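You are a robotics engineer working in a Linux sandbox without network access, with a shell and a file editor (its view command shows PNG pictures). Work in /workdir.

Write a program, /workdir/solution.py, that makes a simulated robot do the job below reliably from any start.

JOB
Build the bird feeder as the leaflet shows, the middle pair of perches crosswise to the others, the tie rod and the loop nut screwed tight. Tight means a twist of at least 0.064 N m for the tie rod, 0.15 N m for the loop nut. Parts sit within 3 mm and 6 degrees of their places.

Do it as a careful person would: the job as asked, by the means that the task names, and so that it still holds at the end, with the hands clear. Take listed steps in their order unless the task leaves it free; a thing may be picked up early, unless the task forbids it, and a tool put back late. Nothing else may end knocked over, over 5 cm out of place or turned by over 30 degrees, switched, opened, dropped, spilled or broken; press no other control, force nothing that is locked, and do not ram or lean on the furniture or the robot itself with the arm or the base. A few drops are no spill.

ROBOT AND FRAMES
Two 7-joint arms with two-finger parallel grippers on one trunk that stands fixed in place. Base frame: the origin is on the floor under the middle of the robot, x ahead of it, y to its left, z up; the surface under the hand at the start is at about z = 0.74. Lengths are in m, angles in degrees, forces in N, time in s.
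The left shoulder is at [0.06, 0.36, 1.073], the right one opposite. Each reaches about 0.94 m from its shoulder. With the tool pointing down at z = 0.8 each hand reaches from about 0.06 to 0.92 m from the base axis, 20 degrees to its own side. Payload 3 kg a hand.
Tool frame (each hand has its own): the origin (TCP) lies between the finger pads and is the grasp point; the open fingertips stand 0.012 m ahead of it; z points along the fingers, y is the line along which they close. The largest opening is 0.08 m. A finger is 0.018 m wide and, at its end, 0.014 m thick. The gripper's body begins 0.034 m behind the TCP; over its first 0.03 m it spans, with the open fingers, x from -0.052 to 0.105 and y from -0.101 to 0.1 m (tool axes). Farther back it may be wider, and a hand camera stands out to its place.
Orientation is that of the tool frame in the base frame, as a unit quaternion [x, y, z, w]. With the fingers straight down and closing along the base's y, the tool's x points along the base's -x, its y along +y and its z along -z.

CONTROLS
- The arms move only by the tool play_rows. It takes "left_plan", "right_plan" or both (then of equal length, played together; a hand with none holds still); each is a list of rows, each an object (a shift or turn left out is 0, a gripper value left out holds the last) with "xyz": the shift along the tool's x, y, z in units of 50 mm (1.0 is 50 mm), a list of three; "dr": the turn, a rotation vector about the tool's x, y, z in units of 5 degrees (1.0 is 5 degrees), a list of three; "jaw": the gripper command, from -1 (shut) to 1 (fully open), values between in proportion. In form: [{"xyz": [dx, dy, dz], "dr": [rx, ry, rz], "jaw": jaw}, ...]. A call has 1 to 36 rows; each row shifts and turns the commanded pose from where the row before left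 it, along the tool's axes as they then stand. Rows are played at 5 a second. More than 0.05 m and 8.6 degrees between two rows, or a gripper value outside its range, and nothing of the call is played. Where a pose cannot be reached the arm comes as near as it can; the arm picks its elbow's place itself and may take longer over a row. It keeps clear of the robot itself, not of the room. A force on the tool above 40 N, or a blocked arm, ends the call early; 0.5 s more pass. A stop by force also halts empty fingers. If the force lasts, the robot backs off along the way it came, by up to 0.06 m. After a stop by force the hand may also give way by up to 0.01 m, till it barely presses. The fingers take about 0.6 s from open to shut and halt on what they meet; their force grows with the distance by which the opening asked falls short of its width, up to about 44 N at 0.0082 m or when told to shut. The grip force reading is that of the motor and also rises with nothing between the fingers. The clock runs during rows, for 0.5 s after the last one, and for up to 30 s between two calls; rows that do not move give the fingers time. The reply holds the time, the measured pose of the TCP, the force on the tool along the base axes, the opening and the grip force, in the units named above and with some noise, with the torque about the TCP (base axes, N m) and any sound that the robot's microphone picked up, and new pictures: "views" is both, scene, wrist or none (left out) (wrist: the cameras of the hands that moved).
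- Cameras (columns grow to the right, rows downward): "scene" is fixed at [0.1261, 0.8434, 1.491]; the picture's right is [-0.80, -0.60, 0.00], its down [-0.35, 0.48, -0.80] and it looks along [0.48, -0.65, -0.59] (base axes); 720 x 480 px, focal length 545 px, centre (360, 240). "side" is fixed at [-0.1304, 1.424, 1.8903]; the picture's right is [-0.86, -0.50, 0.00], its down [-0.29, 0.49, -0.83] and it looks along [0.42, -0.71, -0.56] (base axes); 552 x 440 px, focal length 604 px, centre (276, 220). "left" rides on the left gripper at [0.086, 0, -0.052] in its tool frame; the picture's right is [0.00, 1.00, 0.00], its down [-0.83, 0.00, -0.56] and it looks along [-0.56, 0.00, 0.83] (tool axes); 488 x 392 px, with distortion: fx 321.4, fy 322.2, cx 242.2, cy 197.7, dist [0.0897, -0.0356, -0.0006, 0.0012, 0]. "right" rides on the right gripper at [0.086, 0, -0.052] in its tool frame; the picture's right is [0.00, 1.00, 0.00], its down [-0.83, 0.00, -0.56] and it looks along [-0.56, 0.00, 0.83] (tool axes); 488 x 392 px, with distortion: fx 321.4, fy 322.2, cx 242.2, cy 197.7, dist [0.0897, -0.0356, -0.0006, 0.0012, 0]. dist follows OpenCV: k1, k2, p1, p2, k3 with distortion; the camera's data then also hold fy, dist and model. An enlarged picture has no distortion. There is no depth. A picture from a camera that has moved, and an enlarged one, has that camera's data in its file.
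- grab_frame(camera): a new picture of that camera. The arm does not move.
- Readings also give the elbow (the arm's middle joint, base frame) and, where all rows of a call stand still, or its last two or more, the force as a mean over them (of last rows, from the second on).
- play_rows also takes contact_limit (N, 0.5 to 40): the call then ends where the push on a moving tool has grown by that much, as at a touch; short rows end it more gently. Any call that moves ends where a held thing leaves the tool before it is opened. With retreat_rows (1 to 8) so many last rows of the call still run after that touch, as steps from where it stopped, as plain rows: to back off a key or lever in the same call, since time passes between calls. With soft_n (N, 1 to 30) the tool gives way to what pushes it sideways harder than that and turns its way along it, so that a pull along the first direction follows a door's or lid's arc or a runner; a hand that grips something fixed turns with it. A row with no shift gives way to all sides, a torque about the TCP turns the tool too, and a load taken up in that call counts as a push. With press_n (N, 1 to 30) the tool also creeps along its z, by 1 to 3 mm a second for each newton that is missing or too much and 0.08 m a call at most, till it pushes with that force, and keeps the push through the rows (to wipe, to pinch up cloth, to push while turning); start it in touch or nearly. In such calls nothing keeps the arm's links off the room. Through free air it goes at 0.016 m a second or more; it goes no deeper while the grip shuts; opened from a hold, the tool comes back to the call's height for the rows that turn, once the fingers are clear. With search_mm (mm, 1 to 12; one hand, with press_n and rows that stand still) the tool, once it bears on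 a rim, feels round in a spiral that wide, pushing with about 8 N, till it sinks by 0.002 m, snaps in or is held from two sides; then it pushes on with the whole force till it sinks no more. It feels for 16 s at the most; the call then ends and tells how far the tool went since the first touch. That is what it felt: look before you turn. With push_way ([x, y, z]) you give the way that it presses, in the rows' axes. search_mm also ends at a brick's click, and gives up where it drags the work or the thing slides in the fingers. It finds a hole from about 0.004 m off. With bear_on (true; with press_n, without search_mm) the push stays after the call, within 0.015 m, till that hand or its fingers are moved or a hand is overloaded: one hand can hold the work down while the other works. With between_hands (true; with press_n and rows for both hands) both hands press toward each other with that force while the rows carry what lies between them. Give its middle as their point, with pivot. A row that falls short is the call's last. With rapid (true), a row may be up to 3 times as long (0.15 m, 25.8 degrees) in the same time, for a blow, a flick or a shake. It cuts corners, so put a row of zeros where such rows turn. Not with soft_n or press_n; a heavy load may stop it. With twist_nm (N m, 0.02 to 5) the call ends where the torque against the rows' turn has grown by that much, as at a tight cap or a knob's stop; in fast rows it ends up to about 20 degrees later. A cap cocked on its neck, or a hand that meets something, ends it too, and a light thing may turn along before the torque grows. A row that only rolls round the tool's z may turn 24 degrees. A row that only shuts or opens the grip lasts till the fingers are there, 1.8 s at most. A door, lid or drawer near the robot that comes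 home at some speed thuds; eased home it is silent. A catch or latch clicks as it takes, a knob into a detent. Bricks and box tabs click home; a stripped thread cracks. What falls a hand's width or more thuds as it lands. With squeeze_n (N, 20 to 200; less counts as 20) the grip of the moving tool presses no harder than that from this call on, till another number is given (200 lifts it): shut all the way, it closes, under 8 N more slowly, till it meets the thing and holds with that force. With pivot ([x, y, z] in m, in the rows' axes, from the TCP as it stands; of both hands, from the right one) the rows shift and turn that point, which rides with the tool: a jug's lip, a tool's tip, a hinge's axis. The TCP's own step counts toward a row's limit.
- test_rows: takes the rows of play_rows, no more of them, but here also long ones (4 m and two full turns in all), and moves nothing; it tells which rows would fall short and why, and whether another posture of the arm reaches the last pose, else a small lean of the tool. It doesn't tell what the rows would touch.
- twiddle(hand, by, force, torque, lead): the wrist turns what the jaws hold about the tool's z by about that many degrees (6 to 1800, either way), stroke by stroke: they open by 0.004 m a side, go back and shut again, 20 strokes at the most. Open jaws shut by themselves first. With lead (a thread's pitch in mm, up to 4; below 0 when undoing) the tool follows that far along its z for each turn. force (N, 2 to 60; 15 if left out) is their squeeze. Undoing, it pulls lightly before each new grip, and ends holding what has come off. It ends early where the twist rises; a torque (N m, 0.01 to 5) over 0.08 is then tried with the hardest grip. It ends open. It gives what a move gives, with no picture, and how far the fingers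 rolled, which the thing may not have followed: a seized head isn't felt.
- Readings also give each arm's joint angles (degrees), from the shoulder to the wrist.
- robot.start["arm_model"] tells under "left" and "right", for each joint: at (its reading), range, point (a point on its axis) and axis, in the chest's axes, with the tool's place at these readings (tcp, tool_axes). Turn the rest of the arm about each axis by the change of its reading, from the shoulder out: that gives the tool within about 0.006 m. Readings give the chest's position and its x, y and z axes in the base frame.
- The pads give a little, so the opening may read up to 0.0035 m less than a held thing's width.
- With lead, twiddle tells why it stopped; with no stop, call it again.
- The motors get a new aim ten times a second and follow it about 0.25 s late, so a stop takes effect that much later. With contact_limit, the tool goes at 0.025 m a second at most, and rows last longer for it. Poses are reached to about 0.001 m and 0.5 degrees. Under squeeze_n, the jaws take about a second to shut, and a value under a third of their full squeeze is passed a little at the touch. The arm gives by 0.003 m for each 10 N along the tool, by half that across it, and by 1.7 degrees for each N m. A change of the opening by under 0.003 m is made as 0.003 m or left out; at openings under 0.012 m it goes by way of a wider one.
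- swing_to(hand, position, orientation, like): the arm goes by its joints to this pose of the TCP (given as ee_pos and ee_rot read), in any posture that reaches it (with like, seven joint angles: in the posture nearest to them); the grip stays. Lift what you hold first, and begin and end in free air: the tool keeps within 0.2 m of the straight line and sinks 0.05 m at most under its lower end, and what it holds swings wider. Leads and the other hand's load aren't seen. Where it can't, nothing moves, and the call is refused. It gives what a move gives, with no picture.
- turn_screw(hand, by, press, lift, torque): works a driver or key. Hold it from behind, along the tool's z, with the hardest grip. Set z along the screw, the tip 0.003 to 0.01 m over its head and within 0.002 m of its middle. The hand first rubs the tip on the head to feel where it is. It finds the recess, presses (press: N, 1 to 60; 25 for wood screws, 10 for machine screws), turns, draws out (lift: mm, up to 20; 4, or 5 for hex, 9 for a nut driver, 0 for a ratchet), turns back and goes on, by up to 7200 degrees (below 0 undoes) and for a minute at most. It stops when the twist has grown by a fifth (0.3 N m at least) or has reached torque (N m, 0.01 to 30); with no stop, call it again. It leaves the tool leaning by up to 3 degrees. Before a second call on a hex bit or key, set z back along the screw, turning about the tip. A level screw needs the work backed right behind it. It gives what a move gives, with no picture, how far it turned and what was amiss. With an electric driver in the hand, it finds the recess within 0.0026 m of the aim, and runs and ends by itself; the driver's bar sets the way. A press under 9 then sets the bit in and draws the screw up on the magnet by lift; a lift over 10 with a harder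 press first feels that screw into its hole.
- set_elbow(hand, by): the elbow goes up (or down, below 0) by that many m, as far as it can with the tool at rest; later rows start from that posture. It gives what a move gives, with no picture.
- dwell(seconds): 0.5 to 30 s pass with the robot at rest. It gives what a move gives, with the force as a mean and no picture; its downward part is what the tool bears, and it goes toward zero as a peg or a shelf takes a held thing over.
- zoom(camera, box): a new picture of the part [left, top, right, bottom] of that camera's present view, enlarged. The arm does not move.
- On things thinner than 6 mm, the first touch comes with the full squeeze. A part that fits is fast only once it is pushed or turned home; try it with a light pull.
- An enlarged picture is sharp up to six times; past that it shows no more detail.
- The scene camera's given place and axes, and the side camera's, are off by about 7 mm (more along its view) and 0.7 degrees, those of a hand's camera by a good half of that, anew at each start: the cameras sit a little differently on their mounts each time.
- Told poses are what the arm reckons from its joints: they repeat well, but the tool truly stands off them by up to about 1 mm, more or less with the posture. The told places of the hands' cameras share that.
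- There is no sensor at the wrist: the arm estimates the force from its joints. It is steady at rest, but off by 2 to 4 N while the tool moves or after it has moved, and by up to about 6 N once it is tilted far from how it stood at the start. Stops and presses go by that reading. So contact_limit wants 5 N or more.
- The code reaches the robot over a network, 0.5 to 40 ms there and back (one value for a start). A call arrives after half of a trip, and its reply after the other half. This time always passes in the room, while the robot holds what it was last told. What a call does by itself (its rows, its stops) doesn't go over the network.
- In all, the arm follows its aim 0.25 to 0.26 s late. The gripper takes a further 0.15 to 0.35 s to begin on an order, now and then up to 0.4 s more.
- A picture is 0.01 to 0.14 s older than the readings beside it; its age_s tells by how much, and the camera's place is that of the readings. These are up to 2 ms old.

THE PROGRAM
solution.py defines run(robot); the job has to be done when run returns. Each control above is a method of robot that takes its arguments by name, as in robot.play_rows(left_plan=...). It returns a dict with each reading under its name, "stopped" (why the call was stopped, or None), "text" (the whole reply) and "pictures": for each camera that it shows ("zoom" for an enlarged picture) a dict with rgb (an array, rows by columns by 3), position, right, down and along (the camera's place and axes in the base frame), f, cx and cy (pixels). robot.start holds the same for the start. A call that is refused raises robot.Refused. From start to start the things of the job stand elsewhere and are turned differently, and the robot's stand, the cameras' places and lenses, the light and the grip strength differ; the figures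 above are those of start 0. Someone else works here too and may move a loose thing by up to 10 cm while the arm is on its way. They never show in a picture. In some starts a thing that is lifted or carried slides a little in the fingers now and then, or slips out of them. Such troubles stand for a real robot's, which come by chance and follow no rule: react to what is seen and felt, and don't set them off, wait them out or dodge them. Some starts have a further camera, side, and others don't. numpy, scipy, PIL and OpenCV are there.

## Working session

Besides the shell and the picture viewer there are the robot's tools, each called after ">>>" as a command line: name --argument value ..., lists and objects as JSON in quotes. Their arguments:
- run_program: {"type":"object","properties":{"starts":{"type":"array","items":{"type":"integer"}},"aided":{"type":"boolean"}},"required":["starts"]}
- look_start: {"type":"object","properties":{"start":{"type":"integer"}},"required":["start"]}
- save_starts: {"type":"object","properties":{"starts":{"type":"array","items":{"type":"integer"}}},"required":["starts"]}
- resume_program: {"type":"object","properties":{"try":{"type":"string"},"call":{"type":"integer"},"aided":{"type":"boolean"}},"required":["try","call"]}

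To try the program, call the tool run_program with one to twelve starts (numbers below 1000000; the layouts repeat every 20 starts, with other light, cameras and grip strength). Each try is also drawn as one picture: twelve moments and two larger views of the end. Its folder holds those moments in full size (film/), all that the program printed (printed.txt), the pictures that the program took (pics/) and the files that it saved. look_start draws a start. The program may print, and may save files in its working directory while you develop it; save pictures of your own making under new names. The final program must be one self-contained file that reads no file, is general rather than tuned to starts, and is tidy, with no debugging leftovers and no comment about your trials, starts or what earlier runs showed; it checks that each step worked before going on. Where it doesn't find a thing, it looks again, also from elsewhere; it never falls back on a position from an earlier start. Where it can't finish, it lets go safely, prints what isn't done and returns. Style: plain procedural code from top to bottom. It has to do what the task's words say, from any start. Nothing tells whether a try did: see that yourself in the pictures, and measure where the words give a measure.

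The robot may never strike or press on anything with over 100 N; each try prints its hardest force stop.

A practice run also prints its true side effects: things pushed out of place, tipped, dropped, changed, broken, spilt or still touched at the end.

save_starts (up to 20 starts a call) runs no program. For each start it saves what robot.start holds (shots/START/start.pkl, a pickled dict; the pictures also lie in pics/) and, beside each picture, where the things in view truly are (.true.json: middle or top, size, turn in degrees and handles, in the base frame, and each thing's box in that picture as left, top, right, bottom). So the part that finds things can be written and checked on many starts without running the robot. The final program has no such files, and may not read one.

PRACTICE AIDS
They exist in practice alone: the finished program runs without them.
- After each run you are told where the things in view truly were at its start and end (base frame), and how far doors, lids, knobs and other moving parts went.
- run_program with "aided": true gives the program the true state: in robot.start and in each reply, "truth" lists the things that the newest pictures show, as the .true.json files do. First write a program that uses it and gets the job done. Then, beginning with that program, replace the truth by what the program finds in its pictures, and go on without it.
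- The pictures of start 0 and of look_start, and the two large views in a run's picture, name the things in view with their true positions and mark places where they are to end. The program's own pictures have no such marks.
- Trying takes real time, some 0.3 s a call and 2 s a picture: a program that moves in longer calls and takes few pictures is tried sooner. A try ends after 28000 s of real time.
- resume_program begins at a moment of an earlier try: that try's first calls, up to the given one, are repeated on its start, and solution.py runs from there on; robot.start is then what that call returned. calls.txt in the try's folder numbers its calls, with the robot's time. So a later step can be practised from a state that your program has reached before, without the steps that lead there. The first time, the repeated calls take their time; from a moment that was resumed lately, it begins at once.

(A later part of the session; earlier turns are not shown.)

>>> run_program --starts '[710,711,712,713,714,715,716,717,718,719]'

```text
start 710: the program ran to its end; ended at 1558 s after 999 calls; force stops 0; side effects: none; picture: runs/050_start710/film.png
truly, at the start (base frame, m): feeder dish middle [0.49, 0.061, 0.75], turned -2.0 degrees; seed cone middle [0.495, 0.337, 0.754], turned -92.0 degrees; port block middle [0.63, 0.315, 0.759], turned 71.0 degrees; perch middle [0.624, -0.004, 0.746], turned 156.0 degrees; perch middle [0.707, -0.125, 0.761], turned -177.0 degrees; seed tube middle [0.618, 0.492, 0.765], turned 63.0 degrees; port block middle [0.499, 0.431, 0.759], turned 91.0 degrees; perch middle [0.745, -0.164, 0.757], turned -141.0 degrees; perch middle [0.703, -0.217, 0.761], turned -164.0 degrees; seed tube middle [0.482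, 0.25, 0.765], turned 156.0 degrees; port block middle [0.72, 0.15, 0.759], turned -175.0 degrees; perch middle [0.713, -0.252, 0.761], turned -164.0 degrees; perch middle [0.723, -0.286, 0.761], turned -164.0 degrees; seed tube middle [0.743, 0.353, 0.765], turned -158.0 degrees; feeder roof middle [0.542, -0.209, 0.76], turned -165.0 degrees; tie rod middle [0.758, -0.325, 0.888], turned -74.0 degrees
truly, at the end (base frame, m): feeder dish middle [0.49, 0.058, 0.75], turned -165.0 degrees; seed cone middle [0.49, 0.057, 0.774], turned 55.0 degrees; port block middle [0.489, 0.058, 0.93], turned 17.0 degrees; perch middle [0.431, 0.04, 0.921], turned -163.0 degrees; perch middle [0.548, 0.075, 0.921], turned 17.0 degrees; seed tube middle [0.489, 0.057, 0.813], turned 106.0 degrees; port block middle [0.49, 0.057, 0.852], turned 106.0 degrees; perch middle [0.431, 0.041, 0.765], turned -165.0 degrees; perch middle [0.548, 0.074, 0.765], turned 15.0 degrees; seed tube middle [0.49, 0.057, 0.891], turned -74.0 degrees; port block middle [0.489, 0.058, 0.774], turned 15.0 degrees; perch middle [0.506, -0.002, 0.843], turned -74.0 degrees; perch middle [0.473, 0.115, 0.843], turned 106.0 degrees; seed tube middle [0.49, 0.058, 0.969], turned 107.0 degrees; feeder roof middle [0.49, 0.058, 1.009], turned 107.0 degrees; tie rod middle [0.49, 0.058, 0.896], turned -44.0 degrees
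Fitting the cone: the fingers have missed the cone.
Fitting the block: the tie rod isn't where it was seen.
Fitting the block: the tie rod isn't where it was seen.
Fitting the block: the block can't be fitted as it was held.
The feeder is built.

start 711: the program ran to its end; ended at 1755 s after 1079 calls; force stops 0; side effects: none; picture: runs/050_start711/film.png
truly, at the start (base frame, m): feeder dish middle [0.392, 0.119, 0.75], turned 83.0 degrees; seed cone middle [0.288, 0.566, 0.754], turned -43.0 degrees; port block middle [0.225, 0.253, 0.759], turned -103.0 degrees; perch middle [0.514, 0.213, 0.746], turned 148.0 degrees; perch middle [0.607, 0.029, 0.746], turned -26.0 degrees; seed tube middle [0.387, 0.42, 0.765], turned 129.0 degrees; port block middle [0.397, 0.285, 0.759], turned -5.0 degrees; perch middle [0.487, -0.097, 0.761], turned 180.0 degrees; perch middle [0.487, -0.133, 0.761], turned 180.0 degrees; seed tube middle [0.517, 0.299, 0.765], turned 171.0 degrees; port block middle [0.511, 0.461, 0.759], turned 114.0 degrees; perch middle [0.487, -0.169, 0.761], turned 180.0 degrees; perch middle [0.487, -0.205, 0.761], turned 180.0 degrees; seed tube middle [0.243, 0.396, 0.765], turned 44.0 degrees; feeder roof middle [0.317, -0.097, 0.76], turned -119.0 degrees; tie rod middle [0.51, -0.252, 0.888], turned -90.0 degrees
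truly, at the end (base frame, m): feeder dish middle [0.392, 0.127, 0.75], turned -143.0 degrees; seed cone middle [0.392, 0.126, 0.774], turned 79.0 degrees; port block middle [0.391, 0.126, 0.852], turned -54.0 degrees; perch middle [0.441, 0.161, 0.921], turned 36.0 degrees; perch middle [0.44, 0.163, 0.765], turned 36.0 degrees; seed tube middle [0.391, 0.126, 0.813], turned -54.0 degrees; port block middle [0.391, 0.125, 0.93], turned 36.0 degrees; perch middle [0.343, 0.091, 0.765], turned -144.0 degrees; perch middle [0.427, 0.077, 0.843], turned -54.0 degrees; seed tube middle [0.391, 0.126, 0.969], turned 126.0 degrees; port block middle [0.391, 0.127, 0.774], turned -144.0 degrees; perch middle [0.355, 0.175, 0.843], turned 126.0 degrees; perch middle [0.342, 0.09, 0.921], turned -144.0 degrees; seed tube middle [0.392, 0.126, 0.891], turned -144.0 degrees; feeder roof middle [0.392, 0.126, 1.009], turned -144.0 degrees; tie rod middle [0.392, 0.127, 0.896], turned -112.0 degrees
Fitting the cone: the cone has slipped out of the fingers.
Fitting the tube: the tube isn't where it was seen.
Fitting the tube: the tube has slid in the fingers.
Fitting the tube: the tube has slipped out of the fingers.
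Fitting the block: the block isn't where it was seen.
Fitting the block: the block has slipped out of the fingers.
The feeder is built.

start 712: the program ran to its end; ended at 1352 s after 866 calls; force stops 0; side effects: none; picture: runs/050_start712/film.png
truly, at the start (base frame, m): feeder dish middle [0.413, 0.014, 0.75], turned -87.0 degrees; seed cone middle [0.407, 0.486, 0.754], turned 72.0 degrees; port block middle [0.368, 0.275, 0.759], turned 81.0 degrees; perch middle [0.603, 0.194, 0.746], turned 3.0 degrees; perch middle [0.637, -0.033, 0.761], turned 157.0 degrees; seed tube middle [0.345, 0.397, 0.765], turned -140.0 degrees; port block middle [0.498, 0.192, 0.759], turned 89.0 degrees; perch middle [0.623, -0.066, 0.761], turned 157.0 degrees; perch middle [0.609, -0.099, 0.761], turned 157.0 degrees; seed tube middle [0.579, 0.393, 0.765], turned 23.0 degrees; port block middle [0.68, 0.101, 0.759], turned -98.0 degrees; perch middle [0.595, -0.132, 0.761], turned 157.0 degrees; perch middle [0.58, -0.165, 0.761], turned 157.0 degrees; seed tube middle [0.609, 0.284, 0.765], turned -8.0 degrees; feeder roof middle [0.407, -0.209, 0.76], turned 5.0 degrees; tie rod middle [0.582, -0.217, 0.888], turned -113.0 degrees
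truly, at the end (base frame, m): feeder dish middle [0.417, 0.015, 0.75], turned 66.0 degrees; seed cone middle [0.417, 0.015, 0.774], turned -87.0 degrees; port block middle [0.417, 0.015, 0.852], turned -24.0 degrees; perch middle [0.441, 0.07, 0.921], turned 66.0 degrees; perch middle [0.393, -0.041, 0.765], turned -114.0 degrees; seed tube middle [0.416, 0.015, 0.969], turned 66.0 degrees; port block middle [0.416, 0.015, 0.93], turned 66.0 degrees; perch middle [0.442, 0.071, 0.765], turned 66.0 degrees; perch middle [0.361, 0.04, 0.843], turned 156.0 degrees; seed tube middle [0.417, 0.015, 0.813], turned 66.0 degrees; port block middle [0.417, 0.015, 0.774], turned 66.0 degrees; perch middle [0.473, -0.01, 0.843], turned -24.0 degrees; perch middle [0.392, -0.041, 0.921], turned -114.0 degrees; seed tube middle [0.416, 0.015, 0.891], turned -24.0 degrees; feeder roof middle [0.417, 0.015, 1.009], turned -114.0 degrees; tie rod middle [0.417, 0.015, 0.896], turned -143.0 degrees
Fitting the perch: the perch doesn't go into its seat.
The feeder is built.

start 713: the program ran to its end; ended at 1557 s after 1004 calls; force stops 0; side effects: none; picture: runs/050_start713/film.png
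truly, at the start (base frame, m): feeder dish middle [0.508, -0.05, 0.75], turned -100.0 degrees; seed cone middle [0.572, 0.119, 0.754], turned -52.0 degrees; port block middle [0.341, 0.034, 0.759], turned -84.0 degrees; perch middle [0.646, -0.068, 0.746], turned -64.0 degrees; perch middle [0.743, -0.273, 0.746], turned -70.0 degrees; seed tube middle [0.646, 0.132, 0.765], turned -165.0 degrees; port block middle [0.476, 0.184, 0.759], turned -77.0 degrees; perch middle [0.588, -0.294, 0.761], turned 175.0 degrees; perch middle [0.585, -0.33, 0.761], turned 175.0 degrees; seed tube middle [0.344, 0.408, 0.765], turned -94.0 degrees; port block middle [0.518, 0.305, 0.759], turned -166.0 degrees; perch middle [0.582, -0.366, 0.761], turned 175.0 degrees; perch middle [0.579, -0.402, 0.761], turned 175.0 degrees; seed tube middle [0.374, 0.151, 0.765], turned -113.0 degrees; feeder roof middle [0.442, -0.267, 0.76], turned 142.0 degrees; tie rod middle [0.598, -0.45, 0.888], turned -95.0 degrees
truly, at the end (base frame, m): feeder dish middle [0.505, -0.051, 0.75], turned 12.0 degrees; seed cone middle [0.505, -0.05, 0.774], turned 139.0 degrees; port block middle [0.505, -0.05, 0.774], turned 11.0 degrees; perch middle [0.565, -0.04, 0.921], turned 10.0 degrees; perch middle [0.565, -0.039, 0.765], turned 11.0 degrees; seed tube middle [0.505, -0.05, 0.891], turned 101.0 degrees; port block middle [0.505, -0.051, 0.93], turned -170.0 degrees; perch middle [0.445, -0.062, 0.765], turned -169.0 degrees; perch middle [0.516, -0.11, 0.843], turned -79.0 degrees; seed tube middle [0.504, -0.05, 0.813], turned -169.0 degrees; port block middle [0.504, -0.05, 0.852], turned -79.0 degrees; perch middle [0.493, 0.01, 0.843], turned 101.0 degrees; perch middle [0.445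, -0.062, 0.921], turned -170.0 degrees; seed tube middle [0.505, -0.051, 0.969], turned -170.0 degrees; feeder roof middle [0.505, -0.051, 1.009], turned 100.0 degrees; loop nut middle [0.505, -0.051, 1.053], turned 117.0 degrees
Fitting the block: the block has slipped out of the fingers.
Fitting the perch: the perch doesn't go into its seat.
Fitting the tube: the fingers have missed the tube.
Fitting the perch: the perch has moved in the fingers, and leaves the arm no room.
Fitting the roof: the roof doesn't go into its seat.
The feeder is built.

start 714: the program ran to its end; ended at 1387 s after 924 calls; force stops 0; side effects: none; picture: runs/050_start714/film.png
truly, at the start (base frame, m): feeder dish middle [0.411, 0.108, 0.75], turned -90.0 degrees; seed cone middle [0.459, 0.414, 0.754], turned 23.0 degrees; port block middle [0.228, 0.089, 0.759], turned -67.0 degrees; perch middle [0.448, -0.018, 0.746], turned -158.0 degrees; perch middle [0.484, -0.134, 0.761], turned -172.0 degrees; seed tube middle [0.34, 0.417, 0.765], turned 127.0 degrees; port block middle [0.399, 0.267, 0.759], turned -115.0 degrees; perch middle [0.489, -0.17, 0.761], turned -172.0 degrees; perch middle [0.494, -0.206, 0.761], turned -172.0 degrees; seed tube middle [0.299, 0.276, 0.765], turned -51.0 degrees; port block middle [0.368, 0.572, 0.759], turned 119.0 degrees; perch middle [0.499, -0.241, 0.761], turned -172.0 degrees; perch middle [0.504, -0.277, 0.761], turned -172.0 degrees; seed tube middle [0.617, 0.424, 0.765], turned -155.0 degrees; feeder roof middle [0.315, -0.104, 0.76], turned 30.0 degrees; tie rod middle [0.533, -0.32, 0.888], turned -82.0 degrees
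truly, at the end (base frame, m): feeder dish middle [0.411, 0.115, 0.75], turned -129.0 degrees; seed cone middle [0.411, 0.115, 0.774], turned 89.0 degrees; port block middle [0.411, 0.114, 0.93], turned 142.0 degrees; perch middle [0.363, 0.152, 0.921], turned 142.0 degrees; perch middle [0.459, 0.076, 0.765], turned -39.0 degrees; seed tube middle [0.411, 0.113, 0.891], turned -39.0 degrees; port block middle [0.411, 0.115, 0.774], turned -39.0 degrees; perch middle [0.459, 0.076, 0.921], turned -38.0 degrees; perch middle [0.449, 0.161, 0.843], turned 51.0 degrees; seed tube middle [0.411, 0.114, 0.969], turned -39.0 degrees; port block middle [0.411, 0.114, 0.852], turned -129.0 degrees; perch middle [0.364, 0.153, 0.765], turned 141.0 degrees; perch middle [0.373, 0.066, 0.843], turned -129.0 degrees; seed tube middle [0.411, 0.114, 0.813], turned -129.0 degrees; feeder roof middle [0.411, 0.115, 1.009], turned 51.0 degrees; tie rod middle [0.411, 0.115, 0.896], turned 51.0 degrees
The feeder is built.

start 715: the program ran to its end; ended at 1519 s after 951 calls; force stops 0; side effects: none; picture: runs/050_start715/film.png
truly, at the start (base frame, m): feeder dish middle [0.609, 0.019, 0.75], turned 86.0 degrees; seed cone middle [0.698, 0.275, 0.754], turned -3.0 degrees; port block middle [0.43, -0.129, 0.759], turned -47.0 degrees; perch middle [0.392, 0.042, 0.746], turned 60.0 degrees; perch middle [0.793, -0.085, 0.746], turned -88.0 degrees; seed tube middle [0.409, 0.556, 0.765], turned 115.0 degrees; port block middle [0.395, 0.295, 0.759], turned 111.0 degrees; perch middle [0.538, -0.215, 0.746], turned 123.0 degrees; perch middle [0.629, -0.228, 0.761], turned 174.0 degrees; seed tube middle [0.541, 0.156, 0.765], turned 43.0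 degrees; port block middle [0.632, 0.476, 0.759], turned 16.0 degrees; perch middle [0.625, -0.264, 0.761], turned 174.0 degrees; perch middle [0.723, -0.392, 0.746], turned 113.0 degrees; seed tube middle [0.659, 0.146, 0.765], turned -94.0 degrees; feeder roof middle [0.426, -0.292, 0.76], turned 60.0 degrees; tie rod middle [0.638, -0.349, 0.888], turned -96.0 degrees
truly, at the end (base frame, m): feeder dish middle [0.612, 0.022, 0.75], turned -67.0 degrees; seed cone middle [0.611, 0.021, 0.774], turned -98.0 degrees; port block middle [0.612, 0.021, 0.93], turned -157.0 degrees; perch middle [0.667, 0.046, 0.765], turned 23.0 degrees; perch middle [0.555, -0.003, 0.765], turned -157.0 degrees; seed tube middle [0.611, 0.021, 0.969], turned -67.0 degrees; port block middle [0.611, 0.021, 0.852], turned 113.0 degrees; perch middle [0.668, 0.045, 0.921], turned 23.0 degrees; perch middle [0.587, 0.077, 0.843], turned 113.0 degrees; seed tube middle [0.611, 0.021, 0.813], turned 23.0 degrees; port block middle [0.611, 0.021, 0.774], turned -157.0 degrees; perch middle [0.635, -0.035, 0.843], turned -67.0 degrees; perch middle [0.556, -0.003, 0.921], turned -157.0 degrees; seed tube middle [0.611, 0.021, 0.891], turned -157.0 degrees; feeder roof middle [0.611, 0.022, 1.009], turned 23.0 degrees; tie rod middle [0.612, 0.022, 0.896], turned -37.0 degrees
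Fitting the tube: the tube has moved in the fingers, and leaves the arm no room.
Fitting the tube: the tube can't be fitted as it was held.
Fitting the tube: the tube has slipped out of the fingers.
The feeder is built.

start 716: the program ran to its end; ended at 1391 s after 889 calls; force stops 0; side effects: none; picture: runs/050_start716/film.png
truly, at the start (base frame, m): feeder dish middle [0.618, 0.103, 0.75], turned -92.0 degrees; seed cone middle [0.493, 0.46, 0.754], turned 15.0 degrees; port block middle [0.461, 0.082, 0.759], turned 144.0 degrees; perch middle [0.809, 0.006, 0.746], turned 36.0 degrees; perch middle [0.63, -0.11, 0.761], turned 170.0 degrees; seed tube middle [0.533, 0.567, 0.765], turned -25.0 degrees; port block middle [0.527, 0.246, 0.759], turned 19.0 degrees; perch middle [0.624, -0.146, 0.761], turned 170.0 degrees; perch middle [0.618, -0.181, 0.761], turned 170.0 degrees; seed tube middle [0.641, 0.514, 0.765], turned 110.0 degrees; port block middle [0.463, 0.378, 0.759], turned -12.0 degrees; perch middle [0.612, -0.216, 0.761], turned 170.0 degrees; perch middle [0.606, -0.252, 0.761], turned 170.0 degrees; seed tube middle [0.613, 0.36, 0.765], turned -1.0 degrees; feeder roof middle [0.475, -0.105, 0.76], turned 114.0 degrees; tie rod middle [0.62, -0.302, 0.888], turned -100.0 degrees
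truly, at the end (base frame, m): feeder dish middle [0.614, 0.113, 0.75], turned 75.0 degrees; seed cone middle [0.614, 0.112, 0.774], turned 156.0 degrees; port block middle [0.614, 0.113, 0.774], turned -105.0 degrees; perch middle [0.631, 0.172, 0.921], turned 74.0 degrees; perch middle [0.598, 0.055, 0.765], turned -105.0 degrees; seed tube middle [0.614, 0.113, 0.813], turned -15.0 degrees; port block middle [0.614, 0.113, 0.93], turned -106.0 degrees; perch middle [0.629, 0.172, 0.765], turned 75.0 degrees; perch middle [0.673, 0.098, 0.843], turned -15.0 degrees; seed tube middle [0.614, 0.113, 0.891], turned -106.0 degrees; port block middle [0.614, 0.113, 0.852], turned -15.0 degrees; perch middle [0.555, 0.128, 0.843], turned 165.0 degrees; perch middle [0.598, 0.055, 0.921], turned -106.0 degrees; seed tube middle [0.614, 0.113, 0.969], turned 164.0 degrees; feeder roof middle [0.614, 0.113, 1.009], turned -16.0 degrees; tie rod middle [0.614, 0.113, 0.896], turned -105.0 degrees
The feeder is built.

start 717: the program ran to its end; ended at 1489 s after 961 calls; force stops 0; side effects: none; picture: runs/050_start717/film.png
truly, at the start (base frame, m): feeder dish middle [0.421, -0.109, 0.75], turned -177.0 degrees; seed cone middle [0.397, 0.386, 0.754], turned 115.0 degrees; port block middle [0.343, 0.273, 0.759], turned 71.0 degrees; perch middle [0.564, -0.006, 0.746], turned -17.0 degrees; perch middle [0.669, -0.073, 0.761], turned -155.0 degrees; seed tube middle [0.439, 0.177, 0.765], turned -101.0 degrees; port block middle [0.4, 0.081, 0.759], turned -177.0 degrees; perch middle [0.684, -0.105, 0.761], turned -155.0 degrees; perch middle [0.7, -0.138, 0.761], turned -155.0 degrees; seed tube middle [0.653, 0.269, 0.765],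 turned 2.0 degrees; port block middle [0.623, 0.145, 0.759], turned -111.0 degrees; perch middle [0.715, -0.17, 0.761], turned -155.0 degrees; perch middle [0.731, -0.203, 0.761], turned -155.0 degrees; seed tube middle [0.659, 0.429, 0.765], turned 110.0 degrees; feeder roof middle [0.402, -0.307, 0.76], turned -178.0 degrees; tie rod middle [0.771, -0.235, 0.888], turned -65.0 degrees
truly, at the end (base frame, m): feeder dish middle [0.42, -0.11, 0.75], turned 15.0 degrees; seed cone middle [0.42, -0.11, 0.774], turned -23.0 degrees; port block middle [0.42, -0.111, 0.852], turned 105.0 degrees; perch middle [0.479, -0.096, 0.921], turned 15.0 degrees; perch middle [0.479, -0.095, 0.765], turned 15.0 degrees; seed tube middle [0.42, -0.111, 0.891], turned -75.0 degrees; port block middle [0.42, -0.111, 0.93], turned -165.0 degrees; perch middle [0.405, -0.052, 0.843], turned 104.0 degrees; perch middle [0.362, -0.126, 0.765], turned -166.0 degrees; seed tube middle [0.42, -0.111, 0.969], turned -75.0 degrees; port block middle [0.421, -0.111, 0.774], turned -165.0 degrees; perch middle [0.436, -0.17, 0.843], turned -75.0 degrees; perch middle [0.361, -0.127, 0.921], turned -165.0 degrees; seed tube middle [0.42, -0.111, 0.813], turned 15.0 degrees; feeder roof middle [0.42, -0.111, 1.009], turned -165.0 degrees; tie rod middle [0.421, -0.11, 0.896], turned -45.0 degrees
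Fitting the perch: the perch doesn't go into its seat.
Fitting the nut: the nut has slipped out of the fingers.
Fitting the nut: the nut can't be fitted as it was held.
The feeder is built.

start 718: the program ran to its end; ended at 1447 s after 929 calls; force stops 0; side effects: none; picture: runs/050_start718/film.png
truly, at the start (base frame, m): feeder dish middle [0.511, 0.068, 0.75], turned -87.0 degrees; seed cone middle [0.63, 0.46, 0.754], turned 48.0 degrees; port block middle [0.368, 0.003, 0.759], turned -97.0 degrees; perch middle [0.672, -0.053, 0.746], turned 19.0 degrees; perch middle [0.55, -0.129, 0.75], turned -174.0 degrees; seed tube middle [0.401, 0.493, 0.765], turned -127.0 degrees; port block middle [0.367, 0.188, 0.759], turned 113.0 degrees; perch middle [0.622, -0.206, 0.761], turned -179.0 degrees; perch middle [0.622, -0.242, 0.761], turned -179.0 degrees; seed tube middle [0.537, 0.45, 0.765], turned -6.0 degrees; port block middle [0.489, 0.24, 0.759], turned 168.0 degrees; perch middle [0.469, -0.241, 0.746], turned -175.0 degrees; perch middle [0.554, -0.297, 0.746], turned 107.0 degrees; seed tube middle [0.468, 0.35, 0.765], turned -140.0 degrees; feeder roof middle [0.364, -0.144, 0.76], turned 178.0 degrees; tie rod middle [0.647, -0.361, 0.888], turned -89.0 degrees
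truly, at the end (base frame, m): feeder dish middle [0.513, 0.065, 0.75], turned 21.0 degrees; seed cone middle [0.513, 0.065, 0.774], turned 130.0 degrees; port block middle [0.515, 0.066, 0.93], turned -159.0 degrees; perch middle [0.571, 0.088, 0.921], turned 21.0 degrees; perch middle [0.458, 0.044, 0.921], turned -159.0 degrees; seed tube middle [0.514, 0.066, 0.969], turned 111.0 degrees; port block middle [0.514, 0.066, 0.852], turned 111.0 degrees; perch middle [0.457, 0.043, 0.765], turned -159.0 degrees; perch middle [0.536, 0.009, 0.843], turned -69.0 degrees; seed tube middle [0.514, 0.066, 0.813], turned -69.0 degrees; port block middle [0.514, 0.066, 0.774], turned 21.0 degrees; perch middle [0.492, 0.122, 0.843], turned 111.0 degrees; perch middle [0.57, 0.088, 0.765], turned 21.0 degrees; seed tube middle [0.515, 0.066, 0.891], turned 21.0 degrees; feeder roof middle [0.514, 0.065, 1.009], turned -69.0 degrees; tie rod middle [0.513, 0.065, 0.896], turned -129.0 degrees
Fitting the tube: the tube has slipped out of the fingers.
The feeder is built.

start 719: the program ran to its end; ended at 1376 s after 920 calls; force stops 0; side effects: none; picture: runs/050_start719/film.png
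truly, at the start (base frame, m): feeder dish middle [0.401, 0.18, 0.75], turned -85.0 degrees; seed cone middle [0.593, 0.454, 0.754], turned -11.0 degrees; port block middle [0.476, 0.498, 0.759], turned -131.0 degrees; perch middle [0.334, 0.059, 0.746], turned 87.0 degrees; perch middle [0.449, -0.004, 0.746], turned 86.0 degrees; seed tube middle [0.674, 0.422, 0.765], turned 90.0 degrees; port block middle [0.507, 0.348, 0.759], turned -26.0 degrees; perch middle [0.653, -0.036, 0.761], turned -180.0 degrees; perch middle [0.653, -0.072, 0.761], turned -180.0 degrees; seed tube middle [0.581, 0.553, 0.765], turned -137.0 degrees; port block middle [0.625, 0.146, 0.759], turned -46.0 degrees; perch middle [0.653, -0.108, 0.761], turned -180.0 degrees; perch middle [0.653, -0.144, 0.761], turned -180.0 degrees; seed tube middle [0.389, 0.615, 0.765], turned -151.0 degrees; feeder roof middle [0.409, -0.34, 0.76], turned -9.0 degrees; tie rod middle [0.676, -0.191, 0.888], turned -90.0 degrees
truly, at the end (base frame, m): feeder dish middle [0.391, 0.194, 0.75], turned 96.0 degrees; seed cone middle [0.391, 0.194, 0.774], turned 132.0 degrees; port block middle [0.391, 0.194, 0.93], turned -175.0 degrees; perch middle [0.452, 0.2, 0.921], turned 5.0 degrees; perch middle [0.331, 0.188, 0.765], turned -174.0 degrees; seed tube middle [0.391, 0.194, 0.969], turned 95.0 degrees; port block middle [0.391, 0.194, 0.852], turned -85.0 degrees; perch middle [0.397, 0.133, 0.843], turned -85.0 degrees; perch middle [0.386, 0.255, 0.843], turned 95.0 degrees; seed tube middle [0.391, 0.194, 0.813], turned 95.0 degrees; port block middle [0.391, 0.194, 0.774], turned -174.0 degrees; perch middle [0.452, 0.201, 0.765], turned 6.0 degrees; perch middle [0.33, 0.189, 0.921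], turned -175.0 degrees; seed tube middle [0.391, 0.194, 0.891], turned -175.0 degrees; feeder roof middle [0.391, 0.194, 1.009], turned -85.0 degrees; tie rod middle [0.391, 0.194, 0.896], turned -55.0 degrees
Fitting the perch: the perch doesn't go into its seat.
The feeder is built.
```

```bash
cd /workdir && md5sum solution.py && cp solution.py good_a757.py; cat ends.py; ls runs | tail -12
```

```text
a75752f826c4c3109ef98fb20a3b9aaa  solution.py
import sys,glob
from PIL import Image, ImageDraw
run=sys.argv[1]
dirs=sorted(glob.glob(f'runs/{run}_start*'))
W,H=345,277
sheet=Image.new('RGB',(W*4,H*((len(dirs)+3)//4)))
for i,d in enumerate(dirs):
    f=sorted(glob.glob(d+'/pics/*.png'),key=lambda p:int(p.split('/')[-1].split('_')[0]))[-1]
    im=Image.open(f).convert('RGB'); im.thumbnail((W,H),Image.LANCZOS)
    ImageDraw.Draw(im).text((4,4),d.split('start')[1]+' '+f.split('/')[-1],fill=(255,0,255))
    sheet.paste(im,(i%4*W,i//4*H))
sheet.save('v/ends.png')
049_start611
049_start615
050_start710
050_start711
050_start712
050_start713
050_start714
050_start715
050_start716
050_start717
050_start718
050_start719
```

```bash
cd /workdir && sed -i "s/split('_')\[0\]))\[-1\]/split('_')[0]))[-int(sys.argv[2])]/" ends.py && python3 ends.py 050 1 && cp v/ends.png v/ends1.png && python3 ends.py 050 3
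```

```text
(no output)
```

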